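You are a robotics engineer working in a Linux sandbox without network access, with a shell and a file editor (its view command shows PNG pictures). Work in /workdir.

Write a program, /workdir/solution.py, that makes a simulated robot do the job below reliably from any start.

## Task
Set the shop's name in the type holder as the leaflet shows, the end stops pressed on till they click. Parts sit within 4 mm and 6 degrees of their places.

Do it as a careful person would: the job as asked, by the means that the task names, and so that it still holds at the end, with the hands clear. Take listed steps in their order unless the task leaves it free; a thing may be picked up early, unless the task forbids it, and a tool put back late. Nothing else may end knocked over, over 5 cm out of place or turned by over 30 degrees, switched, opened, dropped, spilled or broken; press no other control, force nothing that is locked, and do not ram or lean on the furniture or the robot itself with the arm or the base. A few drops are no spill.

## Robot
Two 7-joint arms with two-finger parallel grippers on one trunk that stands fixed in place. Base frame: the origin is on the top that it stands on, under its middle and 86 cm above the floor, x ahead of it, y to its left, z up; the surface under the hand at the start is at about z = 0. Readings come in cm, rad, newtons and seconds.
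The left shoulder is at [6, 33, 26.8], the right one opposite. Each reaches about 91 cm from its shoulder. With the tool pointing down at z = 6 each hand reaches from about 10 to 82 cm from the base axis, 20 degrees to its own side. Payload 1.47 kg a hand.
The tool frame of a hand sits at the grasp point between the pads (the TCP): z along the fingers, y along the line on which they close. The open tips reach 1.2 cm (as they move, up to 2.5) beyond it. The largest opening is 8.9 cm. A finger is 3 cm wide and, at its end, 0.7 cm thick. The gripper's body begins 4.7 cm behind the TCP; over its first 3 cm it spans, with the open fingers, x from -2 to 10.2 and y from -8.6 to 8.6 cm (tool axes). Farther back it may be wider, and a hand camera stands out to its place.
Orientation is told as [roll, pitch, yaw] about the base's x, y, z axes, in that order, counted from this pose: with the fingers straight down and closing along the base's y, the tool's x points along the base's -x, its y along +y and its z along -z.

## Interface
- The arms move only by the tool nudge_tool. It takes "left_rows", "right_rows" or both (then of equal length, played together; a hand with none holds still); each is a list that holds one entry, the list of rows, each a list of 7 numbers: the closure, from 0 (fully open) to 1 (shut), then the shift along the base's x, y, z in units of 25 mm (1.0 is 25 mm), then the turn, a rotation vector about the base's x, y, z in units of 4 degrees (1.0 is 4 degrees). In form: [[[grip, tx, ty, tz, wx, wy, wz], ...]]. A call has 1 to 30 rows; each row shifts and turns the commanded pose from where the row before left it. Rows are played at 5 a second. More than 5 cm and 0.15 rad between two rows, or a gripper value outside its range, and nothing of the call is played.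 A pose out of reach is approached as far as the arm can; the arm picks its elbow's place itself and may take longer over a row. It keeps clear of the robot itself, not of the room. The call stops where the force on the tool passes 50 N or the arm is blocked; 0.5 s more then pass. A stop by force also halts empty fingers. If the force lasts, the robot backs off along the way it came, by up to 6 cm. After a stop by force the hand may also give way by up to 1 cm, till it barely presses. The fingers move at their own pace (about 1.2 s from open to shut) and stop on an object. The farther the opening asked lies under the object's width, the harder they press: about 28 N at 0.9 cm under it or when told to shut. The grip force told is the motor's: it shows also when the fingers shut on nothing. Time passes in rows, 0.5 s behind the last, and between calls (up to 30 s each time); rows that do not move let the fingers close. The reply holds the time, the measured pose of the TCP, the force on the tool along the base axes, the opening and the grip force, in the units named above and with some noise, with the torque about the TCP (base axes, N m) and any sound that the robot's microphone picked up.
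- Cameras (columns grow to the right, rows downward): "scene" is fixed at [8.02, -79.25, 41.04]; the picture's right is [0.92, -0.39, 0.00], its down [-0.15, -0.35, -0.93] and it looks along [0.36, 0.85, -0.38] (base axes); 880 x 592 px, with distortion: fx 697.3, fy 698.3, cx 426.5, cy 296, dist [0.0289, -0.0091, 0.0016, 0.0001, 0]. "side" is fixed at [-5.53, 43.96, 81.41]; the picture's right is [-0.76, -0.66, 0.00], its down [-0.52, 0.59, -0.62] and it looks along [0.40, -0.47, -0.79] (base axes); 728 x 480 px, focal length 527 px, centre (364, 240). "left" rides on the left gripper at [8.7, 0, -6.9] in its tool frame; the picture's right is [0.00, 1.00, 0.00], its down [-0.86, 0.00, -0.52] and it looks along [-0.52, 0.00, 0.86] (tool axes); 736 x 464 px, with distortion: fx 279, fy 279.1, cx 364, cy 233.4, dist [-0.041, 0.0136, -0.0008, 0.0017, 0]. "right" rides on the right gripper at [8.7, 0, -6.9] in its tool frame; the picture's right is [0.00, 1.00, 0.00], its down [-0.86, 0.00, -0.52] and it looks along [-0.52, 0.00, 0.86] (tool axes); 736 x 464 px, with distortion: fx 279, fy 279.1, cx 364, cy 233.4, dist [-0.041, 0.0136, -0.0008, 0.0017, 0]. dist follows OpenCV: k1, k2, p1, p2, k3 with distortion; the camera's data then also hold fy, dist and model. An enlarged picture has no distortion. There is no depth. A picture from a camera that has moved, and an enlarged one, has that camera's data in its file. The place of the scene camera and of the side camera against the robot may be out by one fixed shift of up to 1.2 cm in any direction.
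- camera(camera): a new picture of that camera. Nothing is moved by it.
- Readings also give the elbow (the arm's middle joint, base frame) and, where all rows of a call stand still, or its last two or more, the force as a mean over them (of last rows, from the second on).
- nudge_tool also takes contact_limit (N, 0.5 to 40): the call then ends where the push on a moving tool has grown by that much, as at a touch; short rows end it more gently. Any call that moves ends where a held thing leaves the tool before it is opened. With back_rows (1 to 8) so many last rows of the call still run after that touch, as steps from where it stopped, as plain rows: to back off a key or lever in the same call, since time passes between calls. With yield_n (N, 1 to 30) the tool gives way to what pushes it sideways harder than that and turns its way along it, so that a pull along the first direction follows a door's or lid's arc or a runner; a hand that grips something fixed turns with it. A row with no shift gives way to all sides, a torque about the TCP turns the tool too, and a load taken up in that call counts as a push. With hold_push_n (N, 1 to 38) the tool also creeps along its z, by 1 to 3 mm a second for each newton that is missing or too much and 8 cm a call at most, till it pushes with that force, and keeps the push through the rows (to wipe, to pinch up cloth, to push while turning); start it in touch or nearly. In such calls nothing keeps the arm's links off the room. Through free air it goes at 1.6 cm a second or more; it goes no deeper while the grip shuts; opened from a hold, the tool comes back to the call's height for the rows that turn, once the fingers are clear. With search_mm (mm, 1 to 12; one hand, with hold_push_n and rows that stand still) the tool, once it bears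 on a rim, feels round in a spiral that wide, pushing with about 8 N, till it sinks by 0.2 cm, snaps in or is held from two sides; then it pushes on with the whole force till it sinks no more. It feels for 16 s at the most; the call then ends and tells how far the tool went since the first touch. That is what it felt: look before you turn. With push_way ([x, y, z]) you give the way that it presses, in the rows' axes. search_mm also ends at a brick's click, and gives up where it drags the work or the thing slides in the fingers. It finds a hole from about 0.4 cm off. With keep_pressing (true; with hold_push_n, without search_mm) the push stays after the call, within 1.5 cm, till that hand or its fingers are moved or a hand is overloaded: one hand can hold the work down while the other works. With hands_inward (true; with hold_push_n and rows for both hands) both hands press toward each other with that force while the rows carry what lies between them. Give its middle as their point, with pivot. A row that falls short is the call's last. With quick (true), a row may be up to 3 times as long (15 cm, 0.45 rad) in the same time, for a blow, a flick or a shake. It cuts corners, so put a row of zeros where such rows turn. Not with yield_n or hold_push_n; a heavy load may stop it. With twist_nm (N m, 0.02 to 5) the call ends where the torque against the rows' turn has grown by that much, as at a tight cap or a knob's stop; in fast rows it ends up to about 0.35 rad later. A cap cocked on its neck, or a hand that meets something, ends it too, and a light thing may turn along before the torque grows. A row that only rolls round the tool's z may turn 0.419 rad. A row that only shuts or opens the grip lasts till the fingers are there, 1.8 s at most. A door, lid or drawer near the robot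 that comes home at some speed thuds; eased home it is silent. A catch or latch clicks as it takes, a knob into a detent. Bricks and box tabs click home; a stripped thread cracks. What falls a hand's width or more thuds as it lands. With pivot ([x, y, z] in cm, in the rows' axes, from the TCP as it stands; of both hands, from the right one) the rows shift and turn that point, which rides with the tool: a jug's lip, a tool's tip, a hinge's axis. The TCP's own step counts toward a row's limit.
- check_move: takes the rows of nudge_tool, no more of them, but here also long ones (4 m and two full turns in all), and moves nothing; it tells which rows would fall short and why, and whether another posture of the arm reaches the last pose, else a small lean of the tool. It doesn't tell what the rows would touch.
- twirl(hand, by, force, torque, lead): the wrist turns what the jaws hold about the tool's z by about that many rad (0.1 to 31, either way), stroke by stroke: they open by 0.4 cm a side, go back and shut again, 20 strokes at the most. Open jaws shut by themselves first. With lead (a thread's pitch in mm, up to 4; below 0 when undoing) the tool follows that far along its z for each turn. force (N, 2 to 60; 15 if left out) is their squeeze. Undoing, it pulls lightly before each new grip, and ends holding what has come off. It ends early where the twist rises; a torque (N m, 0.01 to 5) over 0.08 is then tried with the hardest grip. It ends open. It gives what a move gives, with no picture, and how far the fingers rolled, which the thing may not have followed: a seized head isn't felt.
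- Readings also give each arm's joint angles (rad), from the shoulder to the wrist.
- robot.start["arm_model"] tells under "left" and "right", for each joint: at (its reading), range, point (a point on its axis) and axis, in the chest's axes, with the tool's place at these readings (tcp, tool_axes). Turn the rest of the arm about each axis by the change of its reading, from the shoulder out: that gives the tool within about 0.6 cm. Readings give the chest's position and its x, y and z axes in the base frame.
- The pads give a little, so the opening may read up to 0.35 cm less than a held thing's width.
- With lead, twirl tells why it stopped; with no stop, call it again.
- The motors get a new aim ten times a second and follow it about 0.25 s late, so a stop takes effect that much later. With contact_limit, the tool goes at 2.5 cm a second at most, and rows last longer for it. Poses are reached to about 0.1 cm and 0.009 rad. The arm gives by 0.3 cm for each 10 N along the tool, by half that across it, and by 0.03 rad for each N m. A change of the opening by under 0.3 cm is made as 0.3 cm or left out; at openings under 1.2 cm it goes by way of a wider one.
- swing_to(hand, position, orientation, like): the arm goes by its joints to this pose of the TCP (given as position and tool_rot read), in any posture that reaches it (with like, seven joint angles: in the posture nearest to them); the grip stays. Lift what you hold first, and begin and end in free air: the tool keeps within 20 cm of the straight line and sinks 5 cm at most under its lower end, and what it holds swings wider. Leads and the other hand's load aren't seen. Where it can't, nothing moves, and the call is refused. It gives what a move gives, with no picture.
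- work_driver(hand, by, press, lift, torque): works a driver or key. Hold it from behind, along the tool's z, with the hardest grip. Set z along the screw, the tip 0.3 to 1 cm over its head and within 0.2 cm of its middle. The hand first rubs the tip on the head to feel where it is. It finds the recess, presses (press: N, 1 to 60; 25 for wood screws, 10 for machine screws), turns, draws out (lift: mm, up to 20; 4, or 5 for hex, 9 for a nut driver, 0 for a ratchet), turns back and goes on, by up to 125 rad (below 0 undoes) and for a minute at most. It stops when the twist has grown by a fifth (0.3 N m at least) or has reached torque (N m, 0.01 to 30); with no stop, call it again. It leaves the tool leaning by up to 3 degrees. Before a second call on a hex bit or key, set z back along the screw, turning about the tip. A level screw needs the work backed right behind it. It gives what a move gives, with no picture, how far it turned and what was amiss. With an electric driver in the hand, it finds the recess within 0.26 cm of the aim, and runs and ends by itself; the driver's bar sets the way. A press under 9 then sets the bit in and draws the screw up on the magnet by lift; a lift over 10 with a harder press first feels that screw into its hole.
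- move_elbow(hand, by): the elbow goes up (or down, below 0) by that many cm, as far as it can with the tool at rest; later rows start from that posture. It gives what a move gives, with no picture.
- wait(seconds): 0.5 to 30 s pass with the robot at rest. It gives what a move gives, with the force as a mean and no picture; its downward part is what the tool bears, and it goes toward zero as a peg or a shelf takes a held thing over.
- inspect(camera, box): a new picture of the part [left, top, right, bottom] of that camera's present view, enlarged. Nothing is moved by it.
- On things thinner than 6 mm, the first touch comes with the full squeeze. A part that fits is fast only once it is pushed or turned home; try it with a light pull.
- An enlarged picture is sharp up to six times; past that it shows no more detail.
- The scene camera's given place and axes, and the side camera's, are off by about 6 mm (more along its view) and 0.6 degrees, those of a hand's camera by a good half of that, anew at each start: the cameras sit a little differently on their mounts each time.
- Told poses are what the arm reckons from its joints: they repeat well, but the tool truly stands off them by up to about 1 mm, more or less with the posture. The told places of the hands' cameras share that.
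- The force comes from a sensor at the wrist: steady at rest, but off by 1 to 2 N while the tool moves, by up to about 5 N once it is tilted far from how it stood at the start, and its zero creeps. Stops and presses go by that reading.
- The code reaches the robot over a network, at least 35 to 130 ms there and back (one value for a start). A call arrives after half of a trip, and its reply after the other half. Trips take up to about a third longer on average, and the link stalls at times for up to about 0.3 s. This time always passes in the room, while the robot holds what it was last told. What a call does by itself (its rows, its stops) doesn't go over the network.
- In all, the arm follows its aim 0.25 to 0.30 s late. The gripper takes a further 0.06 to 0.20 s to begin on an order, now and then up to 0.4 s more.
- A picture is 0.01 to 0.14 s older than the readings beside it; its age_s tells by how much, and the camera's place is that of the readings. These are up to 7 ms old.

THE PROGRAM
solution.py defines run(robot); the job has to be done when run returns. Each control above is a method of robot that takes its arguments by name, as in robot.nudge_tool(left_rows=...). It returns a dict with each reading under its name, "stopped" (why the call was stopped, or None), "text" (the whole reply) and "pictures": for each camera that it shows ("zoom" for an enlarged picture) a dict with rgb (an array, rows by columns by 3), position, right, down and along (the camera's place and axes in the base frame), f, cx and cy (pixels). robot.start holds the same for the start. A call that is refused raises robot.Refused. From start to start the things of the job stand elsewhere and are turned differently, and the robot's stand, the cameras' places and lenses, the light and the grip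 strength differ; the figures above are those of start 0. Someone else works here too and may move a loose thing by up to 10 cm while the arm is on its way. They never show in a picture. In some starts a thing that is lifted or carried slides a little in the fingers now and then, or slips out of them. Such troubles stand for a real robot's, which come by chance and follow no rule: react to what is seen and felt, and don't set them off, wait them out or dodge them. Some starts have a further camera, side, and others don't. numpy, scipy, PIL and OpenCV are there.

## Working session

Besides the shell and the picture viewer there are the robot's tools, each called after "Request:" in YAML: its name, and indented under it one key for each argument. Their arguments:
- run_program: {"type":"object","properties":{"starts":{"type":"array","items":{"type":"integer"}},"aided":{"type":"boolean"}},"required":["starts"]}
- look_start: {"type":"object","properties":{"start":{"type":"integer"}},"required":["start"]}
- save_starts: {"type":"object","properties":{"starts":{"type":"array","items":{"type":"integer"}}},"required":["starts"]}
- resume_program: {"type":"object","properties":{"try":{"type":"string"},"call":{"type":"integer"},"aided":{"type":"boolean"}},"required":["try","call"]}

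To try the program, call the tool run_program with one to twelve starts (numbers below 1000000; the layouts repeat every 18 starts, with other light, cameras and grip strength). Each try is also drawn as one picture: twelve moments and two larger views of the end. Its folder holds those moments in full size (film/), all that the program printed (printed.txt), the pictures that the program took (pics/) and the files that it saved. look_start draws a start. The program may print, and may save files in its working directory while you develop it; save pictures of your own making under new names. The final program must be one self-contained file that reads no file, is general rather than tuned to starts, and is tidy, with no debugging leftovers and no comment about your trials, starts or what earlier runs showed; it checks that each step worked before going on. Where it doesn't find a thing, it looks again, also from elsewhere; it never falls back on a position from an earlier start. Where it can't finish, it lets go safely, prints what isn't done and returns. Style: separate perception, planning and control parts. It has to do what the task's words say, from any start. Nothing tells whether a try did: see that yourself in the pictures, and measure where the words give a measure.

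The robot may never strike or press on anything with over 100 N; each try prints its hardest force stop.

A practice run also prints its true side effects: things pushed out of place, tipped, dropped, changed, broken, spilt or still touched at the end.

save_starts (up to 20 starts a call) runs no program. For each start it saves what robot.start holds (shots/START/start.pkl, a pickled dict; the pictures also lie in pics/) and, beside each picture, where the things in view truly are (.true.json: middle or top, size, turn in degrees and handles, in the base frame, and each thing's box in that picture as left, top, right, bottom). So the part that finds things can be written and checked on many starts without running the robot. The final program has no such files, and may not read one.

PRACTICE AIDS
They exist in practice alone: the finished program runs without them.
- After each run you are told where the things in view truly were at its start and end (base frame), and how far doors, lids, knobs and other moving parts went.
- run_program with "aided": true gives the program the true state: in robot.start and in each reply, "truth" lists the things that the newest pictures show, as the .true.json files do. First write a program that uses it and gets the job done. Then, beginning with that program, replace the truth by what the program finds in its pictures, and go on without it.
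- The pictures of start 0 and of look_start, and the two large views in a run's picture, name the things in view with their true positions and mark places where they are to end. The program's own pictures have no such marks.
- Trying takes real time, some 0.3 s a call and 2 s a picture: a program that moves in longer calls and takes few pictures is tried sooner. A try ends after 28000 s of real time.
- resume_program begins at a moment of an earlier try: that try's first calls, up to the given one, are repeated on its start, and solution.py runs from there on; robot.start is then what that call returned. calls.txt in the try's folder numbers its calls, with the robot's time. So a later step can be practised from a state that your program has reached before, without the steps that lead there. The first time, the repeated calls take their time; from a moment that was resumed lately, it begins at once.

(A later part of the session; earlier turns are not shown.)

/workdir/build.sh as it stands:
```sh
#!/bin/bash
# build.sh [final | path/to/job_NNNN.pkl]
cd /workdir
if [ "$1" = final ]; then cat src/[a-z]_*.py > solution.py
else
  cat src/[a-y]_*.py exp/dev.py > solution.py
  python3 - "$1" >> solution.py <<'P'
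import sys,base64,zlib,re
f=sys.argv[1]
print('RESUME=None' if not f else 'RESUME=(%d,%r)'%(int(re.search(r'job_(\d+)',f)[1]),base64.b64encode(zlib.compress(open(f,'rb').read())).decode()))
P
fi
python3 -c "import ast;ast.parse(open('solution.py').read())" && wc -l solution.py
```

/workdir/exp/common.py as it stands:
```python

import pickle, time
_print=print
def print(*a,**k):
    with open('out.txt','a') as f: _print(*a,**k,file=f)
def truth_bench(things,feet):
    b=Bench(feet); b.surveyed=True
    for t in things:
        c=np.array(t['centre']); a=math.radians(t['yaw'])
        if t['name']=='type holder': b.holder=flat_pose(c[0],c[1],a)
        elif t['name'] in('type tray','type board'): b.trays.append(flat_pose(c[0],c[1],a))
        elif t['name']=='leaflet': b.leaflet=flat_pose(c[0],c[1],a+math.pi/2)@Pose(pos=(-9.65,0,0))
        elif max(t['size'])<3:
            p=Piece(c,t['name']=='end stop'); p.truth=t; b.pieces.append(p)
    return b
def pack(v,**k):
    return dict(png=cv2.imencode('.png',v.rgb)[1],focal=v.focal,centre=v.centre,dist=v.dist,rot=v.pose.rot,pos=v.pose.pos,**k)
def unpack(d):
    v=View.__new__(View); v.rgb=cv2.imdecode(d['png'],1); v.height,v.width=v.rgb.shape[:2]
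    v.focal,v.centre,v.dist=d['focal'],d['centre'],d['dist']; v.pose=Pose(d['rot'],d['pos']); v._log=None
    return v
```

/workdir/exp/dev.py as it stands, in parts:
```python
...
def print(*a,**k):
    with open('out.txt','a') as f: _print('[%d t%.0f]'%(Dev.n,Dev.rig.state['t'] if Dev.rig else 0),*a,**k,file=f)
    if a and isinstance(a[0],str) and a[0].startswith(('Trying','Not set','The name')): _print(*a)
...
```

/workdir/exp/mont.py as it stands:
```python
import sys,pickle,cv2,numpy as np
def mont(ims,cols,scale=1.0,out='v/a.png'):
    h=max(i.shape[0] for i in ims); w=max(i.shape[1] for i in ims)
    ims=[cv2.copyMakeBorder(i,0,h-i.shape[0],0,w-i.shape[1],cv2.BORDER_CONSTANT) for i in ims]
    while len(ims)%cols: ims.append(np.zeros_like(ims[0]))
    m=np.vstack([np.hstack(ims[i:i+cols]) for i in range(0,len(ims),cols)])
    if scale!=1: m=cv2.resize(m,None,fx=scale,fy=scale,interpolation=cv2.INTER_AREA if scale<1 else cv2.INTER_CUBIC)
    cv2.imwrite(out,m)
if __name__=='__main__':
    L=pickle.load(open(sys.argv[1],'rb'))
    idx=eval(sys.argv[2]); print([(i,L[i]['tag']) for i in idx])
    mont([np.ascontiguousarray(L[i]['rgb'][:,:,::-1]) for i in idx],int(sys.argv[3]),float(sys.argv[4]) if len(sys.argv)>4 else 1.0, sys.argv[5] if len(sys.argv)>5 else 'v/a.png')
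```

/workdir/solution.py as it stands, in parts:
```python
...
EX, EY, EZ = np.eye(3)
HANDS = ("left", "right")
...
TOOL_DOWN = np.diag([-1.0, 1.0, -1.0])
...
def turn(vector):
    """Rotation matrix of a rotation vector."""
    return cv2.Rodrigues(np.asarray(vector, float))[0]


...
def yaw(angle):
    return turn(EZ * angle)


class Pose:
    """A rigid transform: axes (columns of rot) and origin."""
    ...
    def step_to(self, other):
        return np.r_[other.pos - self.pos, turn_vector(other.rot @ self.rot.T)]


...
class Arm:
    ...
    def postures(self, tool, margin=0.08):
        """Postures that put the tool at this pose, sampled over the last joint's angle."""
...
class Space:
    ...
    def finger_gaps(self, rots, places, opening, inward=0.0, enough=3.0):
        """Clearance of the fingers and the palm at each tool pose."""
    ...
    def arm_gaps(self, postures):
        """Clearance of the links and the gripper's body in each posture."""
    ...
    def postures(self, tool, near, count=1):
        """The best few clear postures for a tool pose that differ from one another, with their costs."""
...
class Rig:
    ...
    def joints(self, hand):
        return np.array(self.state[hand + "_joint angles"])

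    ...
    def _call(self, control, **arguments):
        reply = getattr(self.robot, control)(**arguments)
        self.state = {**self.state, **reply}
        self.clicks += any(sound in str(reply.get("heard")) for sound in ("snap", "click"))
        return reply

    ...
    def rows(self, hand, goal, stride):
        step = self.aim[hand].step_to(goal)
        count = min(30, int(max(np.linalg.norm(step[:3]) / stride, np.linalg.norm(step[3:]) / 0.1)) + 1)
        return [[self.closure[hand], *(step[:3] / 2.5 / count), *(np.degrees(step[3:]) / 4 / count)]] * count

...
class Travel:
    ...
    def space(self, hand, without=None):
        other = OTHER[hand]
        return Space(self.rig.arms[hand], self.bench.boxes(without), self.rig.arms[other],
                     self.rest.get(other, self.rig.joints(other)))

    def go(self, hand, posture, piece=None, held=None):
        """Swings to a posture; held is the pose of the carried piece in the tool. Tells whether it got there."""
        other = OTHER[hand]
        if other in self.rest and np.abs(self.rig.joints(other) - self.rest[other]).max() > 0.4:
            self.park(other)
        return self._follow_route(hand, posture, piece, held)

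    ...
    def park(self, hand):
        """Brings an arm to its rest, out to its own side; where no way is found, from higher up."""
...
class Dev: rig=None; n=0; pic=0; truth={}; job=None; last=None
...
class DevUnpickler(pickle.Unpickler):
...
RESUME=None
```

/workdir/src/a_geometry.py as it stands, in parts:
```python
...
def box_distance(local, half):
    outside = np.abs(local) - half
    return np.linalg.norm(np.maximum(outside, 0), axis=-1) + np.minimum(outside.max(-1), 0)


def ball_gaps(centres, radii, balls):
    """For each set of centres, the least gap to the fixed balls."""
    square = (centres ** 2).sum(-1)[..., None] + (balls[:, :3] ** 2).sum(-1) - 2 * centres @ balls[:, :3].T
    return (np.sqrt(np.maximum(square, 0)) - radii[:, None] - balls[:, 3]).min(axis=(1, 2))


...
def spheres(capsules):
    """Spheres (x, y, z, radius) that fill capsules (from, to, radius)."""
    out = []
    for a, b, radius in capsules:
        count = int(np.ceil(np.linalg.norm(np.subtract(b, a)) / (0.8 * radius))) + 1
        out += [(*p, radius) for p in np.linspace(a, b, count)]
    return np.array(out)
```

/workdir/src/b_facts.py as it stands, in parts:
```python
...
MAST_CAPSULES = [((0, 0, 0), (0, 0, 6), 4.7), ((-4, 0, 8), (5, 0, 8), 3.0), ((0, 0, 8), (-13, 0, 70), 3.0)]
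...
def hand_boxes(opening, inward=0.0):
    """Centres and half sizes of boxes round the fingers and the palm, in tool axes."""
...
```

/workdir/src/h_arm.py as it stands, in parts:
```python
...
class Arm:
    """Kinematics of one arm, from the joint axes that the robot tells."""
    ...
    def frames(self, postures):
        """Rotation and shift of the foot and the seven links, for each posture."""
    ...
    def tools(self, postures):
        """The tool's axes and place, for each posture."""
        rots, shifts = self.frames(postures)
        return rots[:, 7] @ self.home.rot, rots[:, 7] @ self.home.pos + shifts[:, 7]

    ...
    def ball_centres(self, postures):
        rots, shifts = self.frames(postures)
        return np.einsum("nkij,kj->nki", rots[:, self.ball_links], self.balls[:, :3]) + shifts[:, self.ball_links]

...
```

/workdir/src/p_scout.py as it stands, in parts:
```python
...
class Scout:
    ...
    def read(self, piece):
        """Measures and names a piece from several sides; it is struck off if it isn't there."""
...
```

```bash
cd /workdir && grep -h "swing failed" runs/013_start*/out.txt | cut -c1-150; grep -n -i "refus" runs/013_start0/calls.txt | head; head -20 runs/013_start0/calls.txt | cut -c1-250; ls runs/013_start0 | head -5; python3 - <<'E'
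import pickle
st=pickle.load(open('shots/0/start.pkl','rb'))
print(st['arm_model']['left']['range'])
E
```

```text
[131 t232]    swing failed [-0.72 -1.07  0.86  3.03  0.82  1.15 -1.52] [-1.75 -0.96 -0.07  2.98 -0.03  1.55  0.07]
[152 t292]    swing failed [-2.44  1.1   2.24  3.02 -0.86  1.17  1.28] [-2.03  0.61  1.82  2.56 -0.85  1.29  1.62]
[152 t292]    swing failed [-2.51  0.99  2.29  3.01 -0.79  1.08  1.2 ] [-2.03  0.61  1.82  2.56 -0.85  1.29  1.62]
[152 t292]    swing failed [-2.32  1.28  2.15  3.03 -0.97  1.34  1.4 ] [-2.03  0.61  1.82  2.56 -0.85  1.29  1.62]
[153 t315]    swing failed [-0.87 -1.24  0.98  3.03  0.95  1.3   1.48] [-1.42 -0.46  1.48  2.76  0.06  1.25  1.59]
[153 t315]    swing failed [-0.63 -0.96  0.79  3.02  0.74  1.05  1.72] [-1.42 -0.46  1.48  2.76  0.06  1.25  1.59]
[262 t558]    swing failed [-1.05 -0.47  0.72  2.86 -2.67 -0.71  2.52] [-0.66 -0.49  0.21  2.66 -1.42  0.24  2.61]
[262 t558]    swing failed [-0.96 -0.48  0.64  2.88 -2.7  -0.7   2.56] [-0.66 -0.49  0.21  2.66 -1.42  0.24  2.61]
[342 t718]    swing failed [-0.15 -0.03  0.72  2.37 -0.19  0.87 -1.04] [ 0.22 -0.02  0.36  2.38 -0.2   0.86 -1.04]
[345 t723]    swing failed [ 0.74 -0.03 -0.38  2.51 -0.02  0.65 -1.72] [ 0.31 -0.02  0.06  2.52  0.    0.65 -1.74]
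[346 t727]    swing failed [ 1.45 -0.01 -0.91  2.5  -0.61  0.75 -1.08] [ 0.38 -0.01  0.16  2.51 -0.6   0.74 -1.09]
[347 t733]    swing failed [-0.23 -0.03  0.59  2.51  0.02  0.65 -1.76] [ 0.3  -0.02  0.06  2.51  0.    0.65 -1.74]
[396 t830]    swing failed [-0.08 -0.18  0.76  2.52 -0.88  0.24 -0.88] [-0.08 -0.42  0.93  2.65 -1.75 -0.15 -0.12]
[396 t830]    swing failed [ 0.61  0.27  0.85  2.26 -0.8   0.89 -0.96] [-0.08 -0.42  0.93  2.65 -1.75 -0.15 -0.12]
[396 t830]    swing failed [ 0.43  0.01  0.41  2.54 -0.76  0.49 -1.48] [-0.08 -0.42  0.93  2.65 -1.75 -0.15 -0.12]
[396 t830]    swing failed [ 0.34  0.14  1.02  2.45 -0.9   0.57 -1.4 ] [-0.08 -0.42  0.93  2.65 -1.75 -0.15 -0.12]
[396 t830]    swing failed [ 0.14 -0.05  0.57  2.68 -0.65  0.17 -2.16] [-0.08 -0.42  0.93  2.65 -1.75 -0.15 -0.12]
[396 t830]    swing failed [-0.13  0.26  1.07  2.33 -0.83  0.9  -0.92] [-0.08 -0.42  0.93  2.65 -1.75 -0.15 -0.12]
[492 t1021]    swing failed [-0.75 -0.28  0.81  2.7  -1.26 -0.05  1.3 ] [-0.76 -0.47  0.81  2.83 -2.62 -0.72  2.59]
[493 t1022]    swing failed [-0.64 -0.25  0.76  2.65 -1.33 -0.08  1.35] [-0.74 -0.53  0.76  2.82 -2.63 -0.8   2.58]
[493 t1022]    swing failed [-0.69 -0.3   0.74  2.7  -1.27 -0.08  1.23] [-0.74 -0.53  0.76  2.82 -2.63 -0.8   2.58]
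[493 t1022]    swing failed [-0.57 -0.29  0.54  2.7  -1.3  -0.08  1.17] [-0.74 -0.53  0.76  2.82 -2.63 -0.8   2.58]
[493 t1022]    swing failed [-0.73 -0.35  0.55  2.75 -1.27 -0.09  0.99] [-0.74 -0.53  0.76  2.82 -2.63 -0.8   2.58]
[493 t1022]    swing failed [-0.77 -0.48  0.39  2.87 -1.31 -0.07  0.83] [-0.74 -0.53  0.76  2.82 -2.63 -0.8   2.58]
[493 t1022]    swing failed [-0.69 -0.49  0.46  2.87 -1.26 -0.07  0.93] [-0.74 -0.53  0.76  2.82 -2.63 -0.8   2.58]
[511 t1064]    swing failed [-0.79 -0.48  0.82  2.84 -2.6  -0.72  2.56] [ 0.77 -0.81  0.29  2.96 -1.6   0.36  0.83]
[518 t1082]    swing failed [ 0.43 -0.27 -0.73  2.68 -0.54  1.03  2.72] [ 1.05 -0.74 -0.9   2.9  -0.48  1.23 -2.59]
[519 t1083]    swing failed [ 0.47  0.13 -0.76  2.35 -0.09  1.07  2.76] [ 1.03 -0.8  -0.85  2.88 -0.45  1.31 -2.58]
[519 t1083]    swing failed [ 1.28  0.03 -1.57  2.61 -0.16  1.29  0.92] [ 1.03 -0.8  -0.85  2.88 -0.45  1.31 -2.58]
[519 t1083]    swing failed [ 0.55 -0.37 -1.13  2.62 -0.63  1.13  2.92] [ 1.03 -0.8  -0.85  2.88 -0.45  1.31 -2.58]
[519 t1083]    swing failed [ 0.89  0.37 -0.98  2.17  0.23  1.17  2.76] [ 1.03 -0.8  -0.85  2.88 -0.45  1.31 -2.58]
[519 t1083]    swing failed [ 1.11  0.44 -1.08  2.16  0.36  1.21  2.8 ] [ 1.03 -0.8  -0.85  2.88 -0.45  1.31 -2.58]
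[294 t578]    swing failed [-1.04 -0.48  0.69  2.87 -2.67 -0.71  2.2 ] [-0.37 -0.18  0.63  2.58 -1.42  0.04  1.77]
[299 t591]    swing failed [ 1.94  0.71 -0.24  2.89  1.68 -1.51  1.34] [ 1.65  0.1   0.08  2.94  1.72 -0.98  1.53]
[362 t714]    swing failed [ 0.89 -0.07 -0.44  2.56  1.64  0.25  1.5 ] [ 1.13 -0.32 -0.17  2.83  2.83 -0.58  1.24]
[363 t716]    swing failed [ 1.21 -0.17 -0.08  2.65  1.31 -0.02 -0.21] [ 1.13 -0.38 -0.17  2.81  2.85 -0.64  1.21]
[363 t716]    swing failed [ 1.35  0.07 -0.86  2.62  1.9   0.    1.61] [ 1.13 -0.38 -0.17  2.81  2.85 -0.64  1.21]
[363 t716]    swing failed [ 0.86 -0.19 -0.13  2.69  1.36 -0.08 -0.65] [ 1.13 -0.38 -0.17  2.81  2.85 -0.64  1.21]
[363 t716]    swing failed [ 1.55  0.1  -0.95  2.64  1.74 -0.1   2.09] [ 1.13 -0.38 -0.17  2.81  2.85 -0.64  1.21]
[363 t716]    swing failed [ 1.58  0.11 -0.91  2.61  1.75 -0.09  2.18] [ 1.13 -0.38 -0.17  2.81  2.85 -0.64  1.21]
[364 t719]    swing failed [ 1.21  0.39 -1.25  2.63  1.71  0.18  1.47] [ 1.   -0.09 -0.66  2.54  2.27 -0.52  1.18]
[385 t760]    swing failed [ 0.83  0.48 -0.39  2.2  -0.85  1.29  2.6 ] [ 1.22 -0.63 -1.36  2.65 -1.    0.76 -2.38]
[428 t855]    swing failed [-0.03 -0.03  0.9   2.42  0.03  0.74 -2.64] [ 0.49 -0.02  0.38  2.42  0.01  0.74 -2.62]
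1 6.7 s swing_to
2 13.4 s swing_to
3 14.8 s swing_to
4 16.6 s nudge_tool
5 16.7 s inspect
6 18.5 s nudge_tool
7 18.6 s inspect
8 18.7 s inspect
9 20.0 s swing_to
10 22.1 s swing_to
11 24.7 s nudge_tool
12 24.7 s inspect
13 26.6 s nudge_tool
14 26.6 s inspect
15 26.7 s inspect
16 28.2 s swing_to
17 30.4 s swing_to
18 30.4 s camera
19 32.6 s swing_to
20 32.7 s camera
calls.txt
film
film.png
fit_0135.jpg
fit_0141.jpg
[[-3.05433, 3.05433], [-2.02458, 2.05949], [-3.05433, 3.05433], [-0.05236, 3.15905], [-3.05433, 3.05433], [-1.65806, 3.10669], [-3.05433, 3.05433]]
```

```bash
cd /workdir && ls runs/013_start0/job_* | head -40 | xargs -n1 basename | tr '\n' ' '; cat > exp/e7.py <<'E'

def run(robot):
    import base64,io,zlib
    job=DevUnpickler(io.BytesIO(zlib.decompress(base64.b64decode(RESUME[1])))).load(); job.rig.robot=robot; Dev.n=RESUME[0]; Dev.rig=job.rig
    rig,travel=job.rig,job.travel
    rng=np.random.default_rng(1); rows=[]
    def swing(hand,q):
        tool=rig.arms[hand].tool(q); a=rig.joints(hand)
        ang=Rotation.from_matrix(tool.rot@TOOL_DOWN).as_euler('xyz')
        try:
            r=rig._call('swing_to',hand=hand,position=tool.pos.tolist(),orientation=ang.tolist(),like=q.tolist())
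            txt='|'.join(l for l in r['text'].split('\n') if not re.match(r'(t|left_|right_|chest)[\w ]*:',l) and l.strip()); ok=True
        except robot.Refused as e: txt=str(e); ok=False
        rig.aim[hand]=rig.tool(hand)
        rows.append(dict(hand=hand,a=a,q=q,b=rig.joints(hand),ok=ok,txt=txt,err=tool.step_to(rig.tool(hand))))
        print('SW',ok,q,rig.joints(hand)-q if ok else a,txt[:300])
        return ok and np.abs(rig.joints(hand)-q).max()<.35
    rig.swing=swing
    for hand in HANDS: travel.park(hand)
    hand='left'; arm=rig.arms[hand]; n=0
    while n<150:
        r,az=rng.uniform(6,26),rng.uniform(-2.2,1.8)
        pos=np.array([6+r*math.cos(az),33+r*math.sin(az),rng.uniform(10,16)])
        rot=yaw(rng.uniform(-4,4))@turn(EY*rng.uniform(0,1.15))@yaw(rng.uniform(-4,4))@np.diag([1.,-1,-1])
        sp=travel.space(hand)
        if sp.finger_gaps(rot[None],pos[None],8.89)[0]<2: continue
        o=sp.postures(Pose(rot,pos),rig.joints(hand),3)
        if not o: continue
        q=o[rng.integers(len(o))][0]
        if q[3]<2.7 and q[5]>0.3 and rng.random()<.7: continue
        n+=1; print('GOAL',n,travel.go(hand,q))
    pickle.dump(rows,open('rows.pkl','wb'))
E
./build.sh runs/013_start0/job_0131.pkl && cat exp/e7.py >> solution.py
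```

```text
job_0015.pkl job_0131.pkl job_0149.pkl job_0152.pkl job_0153.pkl job_0170.pkl job_0192.pkl job_0216.pkl job_0242.pkl job_0260.pkl job_0262.pkl job_0284.pkl job_0304.pkl job_0321.pkl job_0344.pkl job_0345.pkl job_0346.pkl job_0347.pkl job_0368.pkl job_0385.pkl job_0410.pkl job_0430.pkl job_0447.pkl job_0466.pkl job_0484.pkl job_0510.pkl job_0511.pkl job_0533.pkl job_0558.pkl job_0580.pkl job_0603.pkl job_0620.pkl job_0638.pkl job_0661.pkl job_0678.pkl job_0696.pkl job_0719.pkl job_0736.pkl job_0754.pkl job_0777.pkl 2163 solution.py
```

Request:
resume_program:
  try: "013_start0"
  call: 131
  aided: true

```text
start 0: the program ran to its end; ended at 1117 s after 345 calls; force stops 0; side effects: none; picture: runs/014_start0/film.png
truly, at the start (base frame, cm): type holder middle [28.7, -2.6, 1.7], turned -48.0 degrees; diamond type middle [36.6, 32.0, 1.2], turned -170.0 degrees; letter l type middle [24.4, -35.2, 1.2], turned -145.0 degrees; letter e type middle [21.7, 27.9, 0.8], turned -129.0 degrees; letter v type middle [31.3, 21.9, 2.3], turned -18.0 degrees; letter a type middle [31.6, -35.4, 2.3], turned 30.0 degrees; letter r type middle [21.5, 16.4, 1.1], turned 95.0 degrees; letter r type middle [31.2, -16.2, 0.9], turned -139.0 degrees; letter o type middle [21.0, 34.0, 1.0], turned -49.0 degrees; diamond type middle [37.4, -28.4, 1.5], turned 128.0 degrees; end stop middle [27.1, 33.6, 2.0], turned -50.0 degrees; end stop middle [34.5, -23.1, 1.4], turned -74.0 degrees; letter t type middle [32.7, 27.5, 2.2], turned -86.0 degrees; leaflet middle [62.3, -6.1, 13.3], turned -83.0 degrees; letter n type middle [32.4, -29.1, 2.2], turned -61.0 degrees; type tray middle [30.0, 24.6, 0.7], turned -87.0 degrees
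truly, at the end (base frame, cm): type holder middle [28.7, -2.6, 1.7], turned -48.0 degrees; diamond type middle [36.6, 32.0, 1.2], turned -170.0 degrees; letter l type middle [24.4, -35.2, 1.2], turned -145.0 degrees; letter e type middle [21.7, 27.9, 0.8], turned -129.0 degrees; letter v type middle [31.3, 21.9, 2.3], turned -18.0 degrees; letter a type middle [31.6, -35.4, 2.3], turned 30.0 degrees; letter r type middle [21.5, 16.4, 1.1], turned 95.0 degrees; letter r type middle [31.2, -16.2, 0.9], turned -139.0 degrees; letter o type middle [21.0, 34.0, 1.0], turned -49.0 degrees; diamond type middle [37.4, -28.4, 1.5], turned 128.0 degrees; end stop middle [27.1, 33.6, 2.0], turned -50.0 degrees; end stop middle [34.5, -23.1, 1.4], turned -74.0 degrees; type tray middle [30.0, 24.6, 0.7], turned -87.0 degrees; letter t type middle [32.7, 27.5, 2.2], turned -86.0 degrees; letter n type middle [32.4, -29.1, 2.2], turned -61.0 degrees; type board middle [28.6, -28.2, 0.7], turned -61.0 degrees
```

```bash
cd /workdir; python3 - <<'E'
import pickle,numpy as np,re,collections
np.set_printoptions(precision=2,suppress=True,linewidth=200)
R=pickle.load(open('runs/014_start0/rows.pkl','rb'))
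print(len(R),sum(r['ok'] for r in R))
c=collections.Counter(re.sub(r'[\d.]+','#',r['txt'])[:260] for r in R)
for k,v in c.most_common(): print(v,k)
for r in R:
    if not r['ok']: print('REF',r['a'],r['q'],r['txt'][-70:])
print()
for r in R:
    if r['ok'] and (np.abs(r['b']-r['q']).max()>.1 or np.abs(r['err'][:3]).max()>.2): print('DEV',r['q'],r['b']-r['q'],r['err'])
E
grep -c "GOAL.*False" runs/014_start0/out.txt; grep -c "no route" runs/014_start0/out.txt
```

```text
345 322
322 
23 it found no way there; nothing moved
REF [-1.33 -0.59  1.01  2.57  0.39  1.31 -1.33] [-0.29 -1.17  0.85  3.02  0.82  1.24  1.48] it found no way there; nothing moved
REF [-2.67  0.97  1.78  2.67 -0.82  1.55 -0.76] [-2.81  1.57  2.04  3.08 -0.94  1.36 -0.88] it found no way there; nothing moved
REF [-2.35  0.29  1.28  2.59 -1.73  0.46 -0.57] [-2.01 -0.57  0.8   2.72 -2.66 -0.93 -0.08] it found no way there; nothing moved
REF [-1.48 -0.69  0.37  2.79  0.27  1.21 -0.48] [-1.68 -1.73  0.95  2.97  0.94  2.06 -1.32] it found no way there; nothing moved
REF [ 0.34 -0.21 -0.28  2.67 -2.2  -0.58 -0.18] [ 0.75 -0.65  0.34  2.89 -2.69 -0.92 -0.08] it found no way there; nothing moved
REF [ 0.1  -0.73  1.06  2.91  0.83  0.37  0.39] [ 0.11 -0.51  1.89  2.91  1.56 -0.29  0.4 ] it found no way there; nothing moved
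REF [ 0.1  -0.73  1.06  2.91  0.83  0.37  0.39] [-1.13 -0.62  1.72  3.01  1.56 -0.17  1.43] it found no way there; nothing moved
REF [ 1.49 -0.96  0.53  3.01  0.36  0.97  2.32] [ 1.78 -0.7   0.87  3.01 -0.34  1.33  1.81] it found no way there; nothing moved
REF [-2.12 -0.54  0.28  2.85 -2.34 -0.87  0.16] [-2.09 -0.54  0.5   3.03 -2.28 -0.99  0.92] it found no way there; nothing moved
REF [ 0.98 -0.75  0.19  2.98  1.29  0.74  0.92] [ 0.86 -1.05  1.    3.01  0.65  1.07  2.34] it found no way there; nothing moved
REF [-2.45 -0.84  0.6   2.91 -1.64 -0.24  2.39] [-2.58 -0.93  0.86  2.87 -2.4  -0.81  2.72] it found no way there; nothing moved
REF [-0.59 -0.73  0.88  2.9   0.67 -0.42  2.5 ] [ 0.32 -0.71  1.02  2.91  1.73 -0.49  2.64] it found no way there; nothing moved
REF [-0.95  0.1   1.32  2.7  -1.41  0.05  1.2 ] [-0.97  0.51  1.48  2.85 -2.49 -0.51  1.43] it found no way there; nothing moved
REF [-1.57 -0.49  0.29  2.87 -2.71 -0.77  1.7 ] [-1.76 -0.07  1.32  2.77 -2.71 -0.77  2.36] it found no way there; nothing moved
REF [ 0.86 -0.71 -0.79  2.8  -0.4   1.31 -2.17] [-1.4  -1.09  0.36  2.97  0.64  1.56  2.44] it found no way there; nothing moved
REF [ 0.46 -0.25 -0.02  2.83 -1.88  0.07 -0.32] [ 0.57 -0.45  0.72  2.97 -2.46 -0.38 -1.49] it found no way there; nothing moved
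REF [-0.99 -0.85  0.4   2.99 -1.1  -0.74  1.54] [-1.48 -0.95  0.48  3.03 -2.34 -0.78  2.84] it found no way there; nothing moved
REF [-0.11 -0.26  0.59  2.96 -0.99  1.57 -1.06] [-1.6   0.55  1.92  3.01 -1.29  1.88 -0.02] it found no way there; nothing moved
REF [-0.39 -0.22  0.96  2.94 -1.93 -0.52  1.13] [-0.49  0.54  1.17  2.83 -2.66 -0.82  1.04] it found no way there; nothing moved
REF [ 0.51 -0.64  0.57  2.95 -2.01  0.23  1.99] [ 0.6  -0.85  1.12  3.   -2.6  -0.27  2.29] it found no way there; nothing moved
REF [ 0.51 -0.64  0.57  2.95 -2.01  0.23  1.99] [-0.94 -0.89 -0.07  3.04 -2.71 -0.59  2.36] it found no way there; nothing moved
REF [-2.02  0.32  1.12  2.62 -0.24  1.61 -2.15] [-2.13  0.7   1.8   2.72 -0.52  1.68 -2.72] it found no way there; nothing moved
REF [ 0.57 -0.49  0.82  2.74  0.24  1.4   2.68] [-0.45  0.04 -0.39  2.73  0.31  1.47  2.5 ] it found no way there; nothing moved

DEV [ 2.22 -0.03  0.48  2.78  1.44 -0.12 -0.76] [-0.24 -0.    0.24 -0.    0.02  0.01 -0.02] [ 0. -0. -0.  0. -0. -0.]
DEV [ 2.41 -0.28 -0.81  3.01  1.68 -0.65 -1.06] [-0.1   0.02  0.1  -0.    0.02  0.03 -0.01] [ 0.01  0.02  0.03 -0.   -0.   -0.  ]
DEV [-0.45  0.34 -1.22  2.49 -1.31  0.12 -0.37] [ 0.01 -0.    0.   -0.   -0.02  0.01  0.02] [ 0.22  0.03  0.03  0.    0.01 -0.  ]
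DEV [-0.11  0.24 -0.88  2.44 -1.71 -0.26 -0.3 ] [ 0.03 -0.01 -0.02  0.02  0.05  0.01 -0.05] [ 0.19 -0.26  0.    0.    0.    0.  ]
DEV [ 0.48  0.03 -1.24  2.51  0.18  1.03 -0.51] [-0.13 -0.    0.13 -0.   -0.    0.    0.01] [-0.08 -0.02  0.02 -0.    0.    0.  ]
DEV [-1.22 -0.64  0.01  2.9   2.7  -0.75 -2.36] [ 0.1  -0.   -0.05  0.01 -0.06 -0.02  0.09] [ 0.04 -0.02 -0.01 -0.    0.   -0.  ]
DEV [ 1.16 -1.03 -0.75  2.97 -0.82  1.14 -2.84] [ 0.11 -0.09 -0.09 -0.01 -0.09  0.1   0.08] [-0.02  0.04  0.06  0.   -0.    0.  ]
DEV [-0.74 -0.29  2.65  2.94  2.15 -0.85  1.8 ] [ 0.11 -0.03 -0.11 -0.01  0.03  0.03 -0.03] [ 0.01  0.02  0.02 -0.   -0.    0.  ]
DEV [ 0.32 -0.04 -0.74  2.67 -1.33  0.51  0.88] [-0.15 -0.    0.14  0.   -0.   -0.01  0.  ] [-0.07  0.06  0.04 -0.   -0.   -0.  ]
DEV [-1.76 -0.19  1.28  2.58  0.15  1.56  0.08] [ 0.1   0.05 -0.1  -0.   -0.03 -0.    0.04] [ 0.02 -0.01  0.02  0.    0.    0.  ]
27
4
```

```bash
cd /workdir && cat > exp/t_sw.py <<'E'
exec(open('/workdir/exp/base.py').read())
np.set_printoptions(precision=2,suppress=True,linewidth=200)
R=pickle.load(open('runs/014_start0/rows.pkl','rb'))
st=pickle.load(open('shots/0/start.pkl','rb'))
arm=Arm(st['arm_model']['left'],np.array(st['chest position']))
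R=[r for r in R if r['hand']=='left']
L=arm.ball_links; rad=arm.balls[:,3]
feat={}
for r in R:
    Q=np.linspace(r['a'],r['q'],25); C=arm.ball_centres(Q)
    D=np.linalg.norm(C[:,:,None]-C[:,None],axis=3)-rad[:,None]-rad
    f={}
    for i in range(8):
        for j in range(i+2,8): f[i,j]=D[:,L==i][:,:,L==j].min()
    rots,places=arm.tools(Q)
    c,h=hand_boxes(8.89)
    for i in range(6):
        loc=np.einsum('nbi,nij->nbj',C[:,L==i]-places[:,None],rots)
        f[i,'f']=(box_distance(loc[:,:,None]-c,h)-rad[L==i][:,None]).min()
    f['j4']=-r['q'][3]; f['j6']=r['q'][5]
    f['dev']=-np.linalg.norm(places-np.linspace(places[0],places[-1],25),axis=1).max()
    f['sink']=places[:,2].min()-min(places[0,2],places[-1,2])
    r['f']=f
ok=np.array([r['ok'] for r in R])
for k in R[0]['f']:
    v=np.array([r['f'][k] for r in R]); lo=np.sort(v[ok])
    print(k,'ok lowest',lo[:5],'| refused',np.sort(v[~ok])[:14])
print(sorted([round(r['q'][3],2) for r in R if r['ok']])[-40:])
E
python3 exp/t_sw.py
```

```text
(0, 2) ok lowest [2.1 2.1 2.1 2.1 2.1] | refused [2.1 2.1 2.1 2.1 2.1 2.1 2.1 2.1 2.1 2.1 2.1 2.1 2.1 2.1]
(0, 3) ok lowest [13.65 13.66 15.82 15.87 15.9 ] | refused [12.97 14.72 18.43 19.11 19.42 20.05 20.13 20.24 20.53 20.81 21.49 21.52 21.52 21.65]
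(0, 4) ok lowest [12.64 12.97 18.11 18.13 18.4 ] | refused [16.92 18.54 19.39 20.84 20.91 21.09 21.14 21.21 21.94 22.2  22.54 22.62 22.75 23.05]
(0, 5) ok lowest [ 5.53  5.56  9.95 10.   10.23] | refused [ 8.19 11.33 12.5  12.63 13.22 13.4  13.51 14.06 14.09 14.61 14.79 15.6  16.52 17.35]
(0, 6) ok lowest [5.79 5.86 7.72 7.81 7.9 ] | refused [ 5.65  7.15  7.31  8.43  8.53  9.12  9.17  9.73  9.91 10.68 11.37 11.46 12.05 12.06]
(0, 7) ok lowest [3.16 3.23 3.25 3.41 3.42] | refused [3.72 4.03 4.22 5.25 5.62 5.75 5.9  6.06 6.59 6.78 6.79 7.26 7.31 7.99]
(1, 3) ok lowest [11.34 11.34 11.4  11.4  11.4 ] | refused [11.13 11.4  11.4  11.4  11.4  11.4  11.4  11.4  11.4  11.4  11.4  11.4  11.4  11.4 ]
(1, 4) ok lowest [10.07 10.09 10.16 10.17 10.17] | refused [10.23 10.97 11.08 11.1  11.31 11.47 11.47 11.48 11.48 11.56 12.1  12.18 12.19 12.76]
(1, 5) ok lowest [1.19 1.41 1.83 2.04 2.64] | refused [2.2  2.36 2.72 3.86 4.85 4.85 4.85 5.15 6.42 7.36 8.54 8.75 8.76 9.33]
(1, 6) ok lowest [3.01 3.03 3.94 3.95 4.04] | refused [0.87 2.62 3.18 3.36 3.87 4.33 4.92 5.42 5.83 6.88 7.14 7.42 7.62 7.99]
(1, 7) ok lowest [1.77 1.78 2.83 2.86 2.87] | refused [1.77 1.92 2.91 3.74 3.96 4.06 4.23 4.75 5.28 5.45 5.48 5.61 6.34 7.08]
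(2, 4) ok lowest [0.87 0.9  0.91 1.56 1.57] | refused [2.05 2.28 2.32 2.32 2.39 2.44 2.44 2.44 2.44 2.47 2.57 2.57 2.57 2.57]
(2, 5) ok lowest [-1.61 -1.32 -0.86 -0.84  0.15] | refused [2.2  2.36 2.72 3.86 4.67 4.85 4.85 5.15 6.42 6.71 6.85 6.86 6.86 7.06]
(2, 6) ok lowest [0.96 1.02 1.6  1.7  1.76] | refused [0.87 2.62 3.18 3.36 3.87 4.33 4.92 5.42 6.11 6.88 7.14 7.62 7.99 7.99]
(2, 7) ok lowest [0.82 0.86 0.96 1.02 1.91] | refused [2.58 2.91 3.66 4.23 4.75 5.07 5.28 5.47 6.06 6.3  7.49 7.53 7.62 8.13]
(3, 5) ok lowest [8.59 8.6  8.64 8.64 8.64] | refused [ 8.67  9.07  9.13  9.14  9.26  9.35  9.35  9.35  9.36  9.39  9.69  9.73  9.73 10.02]
(3, 6) ok lowest [14.7  14.73 14.96 14.96 15.21] | refused [14.25 14.62 14.66 15.07 15.55 15.87 15.91 16.71 16.77 16.8  17.11 18.87 20.39 20.69]
(3, 7) ok lowest [20.43 20.58 20.74 20.84 21.23] | refused [19.16 19.51 20.59 20.87 21.3  21.35 21.43 21.66 22.02 22.11 22.28 24.41 25.27 25.77]
(4, 6) ok lowest [1.66 1.68 2.24 3.31 3.79] | refused [3.19 3.54 3.61 4.29 4.36 4.5  4.58 5.89 6.52 6.65 7.51 8.19 8.29 9.1 ]
(4, 7) ok lowest [ 7.66  7.84 10.39 12.76 13.56] | refused [12.53 13.16 13.27 14.32 14.42 14.61 14.72 15.15 16.34 16.73 17.04 17.17 17.19 18.02]
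(5, 7) ok lowest [3.99 4.15 5.26 5.43 5.43] | refused [5.43 5.43 5.43 5.43 5.43 5.43 5.43 5.43 5.43 5.43 5.43 5.43 5.43 5.43]
(0, 'f') ok lowest [2.07 2.24 2.33 2.4  2.42] | refused [2.46 2.85 2.94 3.11 3.57 4.7  4.97 5.24 5.32 5.46 5.64 5.74 6.29 6.84]
(1, 'f') ok lowest [2.21 2.21 2.22 2.28 2.35] | refused [2.81 2.88 3.01 3.24 3.31 3.39 3.53 3.69 5.07 5.11 5.41 5.57 6.01 6.46]
(2, 'f') ok lowest [-1.24 -0.55 -0.54 -0.5  -0.33] | refused [3.54 4.11 4.61 4.66 5.22 5.33 5.57 5.67 6.84 7.53 7.67 7.91 8.22 9.1 ]
(3, 'f') ok lowest [17.88 18.13 20.04 20.15 20.79] | refused [17.77 21.75 23.13 24.02 24.17 24.27 24.42 24.47 24.63 24.87 25.24 25.51 25.84 26.52]
(4, 'f') ok lowest [10.57 10.84 14.39 14.62 14.8 ] | refused [12.27 16.23 18.98 19.34 19.53 19.73 20.81 20.84 20.92 21.1  21.3  21.34 21.53 21.56]
(5, 'f') ok lowest [8.5  8.71 9.37 9.45 9.45] | refused [ 9.45  9.45  9.46  9.46  9.46  9.48  9.51  9.52  9.52  9.54  9.67  9.77  9.8  10.22]
j4 ok lowest [-3.08 -3.08 -3.08 -3.08 -3.08] | refused [-3.08 -3.04 -3.03 -3.03 -3.02 -3.01 -3.01 -3.01 -3.01 -3.   -2.97 -2.97 -2.97 -2.91]
j6 ok lowest [-1.41 -1.19 -0.97 -0.89 -0.88] | refused [-0.99 -0.93 -0.92 -0.82 -0.81 -0.78 -0.77 -0.59 -0.51 -0.49 -0.38 -0.29 -0.27 -0.17]
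dev ok lowest [-11.93 -11.91 -11.73 -11.68 -11.49] | refused [-10.03  -7.72  -7.02  -6.5   -6.12  -5.44  -4.76  -4.72  -4.72  -3.83  -3.67  -3.58  -3.46  -3.44]
sink ok lowest [-2.85 -2.78 -2.69 -2.48 -2.44] | refused [-2.13 -0.54 -0.13 -0.06 -0.06 -0.05 -0.01  0.    0.    0.    0.    0.    0.    0.  ]
[np.float64(3.01), np.float64(3.01), np.float64(3.01), np.float64(3.01), np.float64(3.01), np.float64(3.01), np.float64(3.01), np.float64(3.01), np.float64(3.01), np.float64(3.01), np.float64(3.01), np.float64(3.01), np.float64(3.01), np.float64(3.02), np.float64(3.02), np.float64(3.02), np.float64(3.02), np.float64(3.03), np.float64(3.03), np.float64(3.04), np.float64(3.04), np.float64(3.05), np.float64(3.05), np.float64(3.05), np.float64(3.06), np.float64(3.06), np.float64(3.06), np.float64(3.07), np.float64(3.07), np.float64(3.07), np.float64(3.07), np.float64(3.07), np.float64(3.08), np.float64(3.08), np.float64(3.08), np.float64(3.08), np.float64(3.08), np.float64(3.08), np.float64(3.08), np.float64(3.08)]
```

```bash
cd /workdir && cat > exp/t_sw.py <<'E'
exec(open('/workdir/exp/base.py').read())
np.set_printoptions(precision=2,suppress=True,linewidth=200)
R=pickle.load(open('runs/014_start0/rows.pkl','rb'))
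st=pickle.load(open('shots/0/start.pkl','rb'))
arm=Arm(st['arm_model']['left'],np.array(st['chest position']))
R=[r for r in R if r['hand']=='left']
L=arm.ball_links; rad=arm.balls[:,3]; M=spheres(MAST_CAPSULES)
for r in R:
    Q=np.linspace(r['a'],r['q'],25); C=arm.ball_centres(Q); f={}
    for i in range(2,8):
        f['z',i]=(C[-1,L==i,2]-rad[L==i]).min()
        f['mast',i]=ball_gaps(C[-1:,L==i],rad[L==i],M).min()
        f['-x',i]=(C[-1,L==i,0]).min()
    rots,places=arm.tools(Q)
    q=r['q']; t=arm.tool(q)
    J=np.array([t.step_to(arm.tool(q+d*1e-4))/1e-4 for d in np.eye(7)]).T; J[:3]/=30
    f['sv']=np.linalg.svd(J)[1][-1]
    rots,sh=arm.frames(q); w=rots[0,5]@arm.pivots[5]+sh[0,5]-arm.shoulder
    f['span']=np.linalg.norm(w); f['wr']=np.linalg.norm(w[:2])
    f['tr']=np.linalg.norm((t.pos-arm.shoulder)[:2])
    f['dq']=-np.abs(q-r['a']).max()
    r['f']=f; r['t']=t; r['w']=w
ok=np.array([r['ok'] for r in R])
for k in R[0]['f']:
    v=np.array([r['f'][k] for r in R]); lo=np.sort(v[ok])
    print(k,'ok pct',np.percentile(lo,[0,2,10,50]),'| refused',np.percentile(v[~ok],[0,25,50,75,100]))
for r in R:
    if not r['ok']: print(r['q'],r['t'].pos,r['t'].rot[:,2],r['w'],'%.3f'%r['f']['sv'])
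E
python3 exp/t_sw.py
```

```text
('z', 2) ok pct [20.35 21.8  21.8  21.8 ] | refused [19.18 21.8  21.8  21.8  21.8 ]
('mast', 2) ok pct [ 9.33 13.06 16.77 24.77] | refused [10.55 19.02 23.84 26.42 26.42]
('-x', 2) ok pct [-12.85 -11.15  -6.52  -0.99] | refused [-11.98  -3.52  -1.65  -0.21   6.  ]
('z', 3) ok pct [20.15 26.14 32.55 39.88] | refused [18.87 34.55 38.25 40.21 43.19]
('mast', 3) ok pct [ 4.2   8.95 14.6  27.21] | refused [ 7.1  19.12 28.03 35.28 41.33]
('-x', 3) ok pct [-22.47 -19.41 -11.28   0.23] | refused [-20.22  -8.05   2.9    7.45  20.3 ]
('z', 4) ok pct [19.26 28.06 34.98 41.98] | refused [19.51 36.21 39.32 40.79 44.47]
('mast', 4) ok pct [ 2.    7.95 13.64 25.66] | refused [ 5.6  11.98 22.42 32.57 44.42]
('-x', 4) ok pct [-26.15 -22.55 -14.3   -2.68] | refused [-20.22 -10.54  -0.43   9.02  23.1 ]
('z', 5) ok pct [10.22 17.53 23.19 30.67] | refused [16.07 23.79 28.71 31.99 38.49]
('mast', 5) ok pct [ 3.07  7.89 14.31 31.53] | refused [ 4.14 18.41 26.79 36.04 47.73]
('-x', 5) ok pct [-32.13 -24.55 -11.76   9.61] | refused [-10.13   1.26   5.64  17.52  24.04]
('z', 6) ok pct [10.18 12.39 15.78 22.83] | refused [13.08 17.97 22.96 25.06 28.38]
('mast', 6) ok pct [ 1.19  5.18 11.63 37.11] | refused [ 5.57 14.77 26.65 39.5  46.82]
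('-x', 6) ok pct [-41.34 -30.39 -16.52  16.75] | refused [-13.32   5.11  13.09  18.39  29.45]
('z', 7) ok pct [ 1.92  4.29  9.04 15.69] | refused [ 4.57 12.74 15.81 17.33 21.24]
('mast', 7) ok pct [ 2.96  7.01 11.   38.14] | refused [ 5.2  10.37 32.52 37.47 43.9 ]
('-x', 7) ok pct [-50.68 -29.39 -14.65  17.11] | refused [-4.51  6.4  14.38 20.74 25.62]
sv ok pct [0.   0.03 0.1  0.29] | refused [0.01 0.18 0.27 0.31 0.41]
span ok pct [15.76 15.82 17.83 22.72] | refused [15.77 17.83 18.98 22.27 26.44]
wr ok pct [ 8.38 11.45 14.81 20.85] | refused [12.76 15.88 17.83 21.3  26.19]
tr ok pct [ 9.2  11.26 15.29 23.29] | refused [11.1  16.99 19.26 21.12 35.05]
dq ok pct [-5.23 -3.86 -2.29 -1.05] | refused [-4.61 -1.35 -1.07 -0.76 -0.59]
[-0.29 -1.17  0.85  3.02  0.82  1.24  1.48] [25.07 24.29 11.26] [ 0.02  0.   -1.  ] [ 11.13 -10.19   8.99] 0.306
[-2.81  1.57  2.04  3.08 -0.94  1.36 -0.88] [26.2  37.25 11.72] [ 0.18 -0.22 -0.96] [ 8.53 11.38  6.82] 0.273
[-2.01 -0.57  0.8   2.72 -2.66 -0.93 -0.08] [16.5  46.11 13.18] [-0.02 -0.03 -1.  ] [10.81 21.44 10.81] 0.297
[-1.68 -1.73  0.95  2.97  0.94  2.06 -1.32] [19.99 37.78 12.29] [-0.04 -0.23 -0.97] [14.83  3.03 11.24] 0.315
[ 0.75 -0.65  0.34  2.89 -2.69 -0.92 -0.08] [ 4.89 19.17 13.34] [-0.13 -0.08 -0.99] [  7.55 -16.93  10.66] 0.358
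[ 0.11 -0.51  1.89  2.91  1.56 -0.29  0.4 ] [19.02  2.68  9.27] [ 0.6  -0.36 -0.72] [ -6.54 -18.87  -5.18] 0.046
[-1.13 -0.62  1.72  3.01  1.56 -0.17  1.43] [35.55 43.44 10.07] [ 0.44  0.55 -0.71] [15.55 -7.48 -4.49] 0.011
[ 1.78 -0.7   0.87  3.01 -0.34  1.33  1.81] [ 8.41 15.81 14.99] [ 0.86 -0.18 -0.48] [-15.31  -7.95   4.53] 0.249
[-2.09 -0.54  0.5   3.03 -2.28 -0.99  0.92] [20.94 41.5  11.92] [ 0.44 -0.11 -0.89] [-0.29 16.67  4.3 ] 0.286
[ 0.86 -1.05  1.    3.01  0.65  1.07  2.34] [ 9.38 12.67  9.65] [ 0.24  0.08 -0.97] [ -5.97 -15.53   6.43] 0.308
[-2.58 -0.93  0.86  2.87 -2.4  -0.81  2.72] [ 6.14 52.49 11.4 ] [-0.22  0.22 -0.95] [ 0.55 19.24 10.42] 0.344
[ 0.32 -0.71  1.02  2.91  1.73 -0.49  2.64] [35.19 13.6  28.49] [ 0.92 -0.16 -0.37] [  3.61 -19.71   5.24] 0.122
[-0.97  0.51  1.48  2.85 -2.49 -0.51  1.43] [ 6.82  8.47 11.93] [-0.49 -0.55 -0.68] [ 19.25 -11.78  -2.05] 0.180
[-1.76 -0.07  1.32  2.77 -2.71 -0.77  2.36] [19.33 30.2   7.59] [-0.18 -0.34 -0.92] [22.62 10.7   0.73] 0.058
[-1.4  -1.09  0.36  2.97  0.64  1.56  2.44] [21.57 41.07 16.1 ] [ 0.23 -0.35 -0.91] [ 8.39  9.61 14.05] 0.338
[ 0.57 -0.45  0.72  2.97 -2.46 -0.38 -1.49] [ 8.13 14.88  4.52] [ 0.12 -0.19 -0.97] [  5.07 -18.     3.38] 0.180
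[-1.48 -0.95  0.48  3.03 -2.34 -0.78  2.84] [22.67 42.67 12.1 ] [ 0.29  0.24 -0.93] [ 8.77 11.03  9.84] 0.267
[-1.6   0.55  1.92  3.01 -1.29  1.88 -0.02] [23.76 48.02 12.73] [ 0.    0.96 -0.28] [16.58 -6.55  0.1 ] 0.167
[-0.49  0.54  1.17  2.83 -2.66 -0.82  1.04] [-2.42 16.32 14.89] [-0.85 -0.18 -0.49] [ 16.54 -15.38  -5.42] 0.225
[ 0.6  -0.85  1.12  3.   -2.6  -0.27  2.29] [14.83 13.66  7.1 ] [ 0.53 -0.33 -0.78] [ -2.49 -17.46   3.43] 0.248
[-0.94 -0.89 -0.07  3.04 -2.71 -0.59  2.36] [23.1 42.2 13.5] [ 0.47  0.19 -0.86] [ 7.02 11.51 10.36] 0.243
[-2.13  0.7   1.8   2.72 -0.52  1.68 -2.72] [15.4  38.92 10.75] [-0.77 -0.07 -0.63] [23.8  10.43  4.9 ] 0.282
[-0.45  0.04 -0.39  2.73  0.31  1.47  2.5 ] [17.21 35.02  9.1 ] [-0.34 -0.82 -0.45] [17.53 19.46  0.25] 0.409
```

```bash
cd /workdir && python3 - <<'E'
import pickle,numpy as np
R=[(r['a'].round(3).tolist(),r['q'].round(4).tolist()) for r in pickle.load(open('runs/014_start0/rows.pkl','rb')) if not r['ok'] and r['hand']=='left']
s=open('exp/e7.py').read()
s=s[:s.index("    hand='left'")]+"    CASES=%r\n"%R+'''    hand='left'; arm=rig.arms[hand]
    for n,(a,q) in enumerate(CASES):
        a,q=np.array(a),np.array(q)
        if not travel.go(hand,a):
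            travel.park(hand)
            if not travel.go(hand,a): print('CASE',n,'start not reached'); continue
        res=[]
        if swing(hand,q): print('CASE',n,'ok now'); continue
        for s in (.25,.5,.75,.9,1.):
            res.append((s,swing(hand,a+s*(q-a))))
        ns=[]
        if not res[-1][1]:
            o=arm.postures(arm.tool(q)); d=np.abs(o-q).max(1)
            for want in (.08,.2,.35):
                k=np.abs(d-want).argmin()
                if travel.space(hand).arm_gaps(o[k:k+1])[0]>.7:
                    ns.append((round(d[k],2),swing(hand,o[k])))
                    if ns[-1][1]: break
            t=arm.tool(q); rws=rig.rows(hand,t,1.5)
            try: txt=robot.check_move(left_rows=[np.array(rws).tolist()])['text']
            except robot.Refused as e: txt=str(e)
            ns.append([l for l in txt.split('\\n') if not re.match(r'(t|left_|right_|chest)[\\w ]*:',l)])
        print('CASE',n,q,[(s,bool(k)) for s,k in res],ns)
    pickle.dump(rows,open('rows.pkl','wb'))
'''
open('exp/e8.py','w').write(s)
E
./build.sh runs/013_start0/job_0131.pkl && cat exp/e8.py >> solution.py
```

```text
2163 solution.py
```

Request:
resume_program:
  try: "013_start0"
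  call: 131

```text
start 0: the program ran to its end; ended at 440 s after 276 calls; force stops 0; side effects: none; picture: runs/015_start0/film.png
truly, at the start (base frame, cm): type holder middle [28.7, -2.6, 1.7], turned -48.0 degrees; diamond type middle [36.6, 32.0, 1.2], turned -170.0 degrees; letter l type middle [24.4, -35.2, 1.2], turned -145.0 degrees; letter e type middle [21.7, 27.9, 0.8], turned -129.0 degrees; letter v type middle [31.3, 21.9, 2.3], turned -18.0 degrees; letter a type middle [31.6, -35.4, 2.3], turned 30.0 degrees; letter r type middle [21.5, 16.4, 1.1], turned 95.0 degrees; letter r type middle [31.2, -16.2, 0.9], turned -139.0 degrees; letter o type middle [21.0, 34.0, 1.0], turned -49.0 degrees; diamond type middle [37.4, -28.4, 1.5], turned 128.0 degrees; end stop middle [27.1, 33.6, 2.0], turned -50.0 degrees; end stop middle [34.5, -23.1, 1.4], turned -74.0 degrees; letter t type middle [32.7, 27.5, 2.2], turned -86.0 degrees; leaflet middle [62.3, -6.1, 13.3], turned -83.0 degrees; letter n type middle [32.4, -29.1, 2.2], turned -61.0 degrees; type tray middle [30.0, 24.6, 0.7], turned -87.0 degrees
truly, at the end (base frame, cm): type holder middle [28.7, -2.6, 1.7], turned -48.0 degrees; diamond type middle [36.6, 32.0, 1.2], turned -170.0 degrees; letter l type middle [24.4, -35.2, 1.2], turned -145.0 degrees; letter e type middle [21.7, 27.9, 0.8], turned -129.0 degrees; letter v type middle [31.3, 21.9, 2.3], turned -18.0 degrees; letter a type middle [31.6, -35.4, 2.3], turned 30.0 degrees; letter r type middle [21.5, 16.4, 1.1], turned 95.0 degrees; letter r type middle [31.2, -16.2, 0.9], turned -139.0 degrees; letter o type middle [21.0, 34.0, 1.0], turned -49.0 degrees; diamond type middle [37.4, -28.4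, 1.5], turned 128.0 degrees; end stop middle [27.1, 33.6, 2.0], turned -50.0 degrees; end stop middle [34.5, -23.1, 1.4], turned -74.0 degrees; type tray middle [30.0, 24.6, 0.7], turned -87.0 degrees; letter t type middle [32.7, 27.5, 2.2], turned -86.0 degrees; letter n type middle [32.4, -29.1, 2.2], turned -61.0 degrees; type board middle [28.6, -28.2, 0.7], turned -61.0 degrees
```

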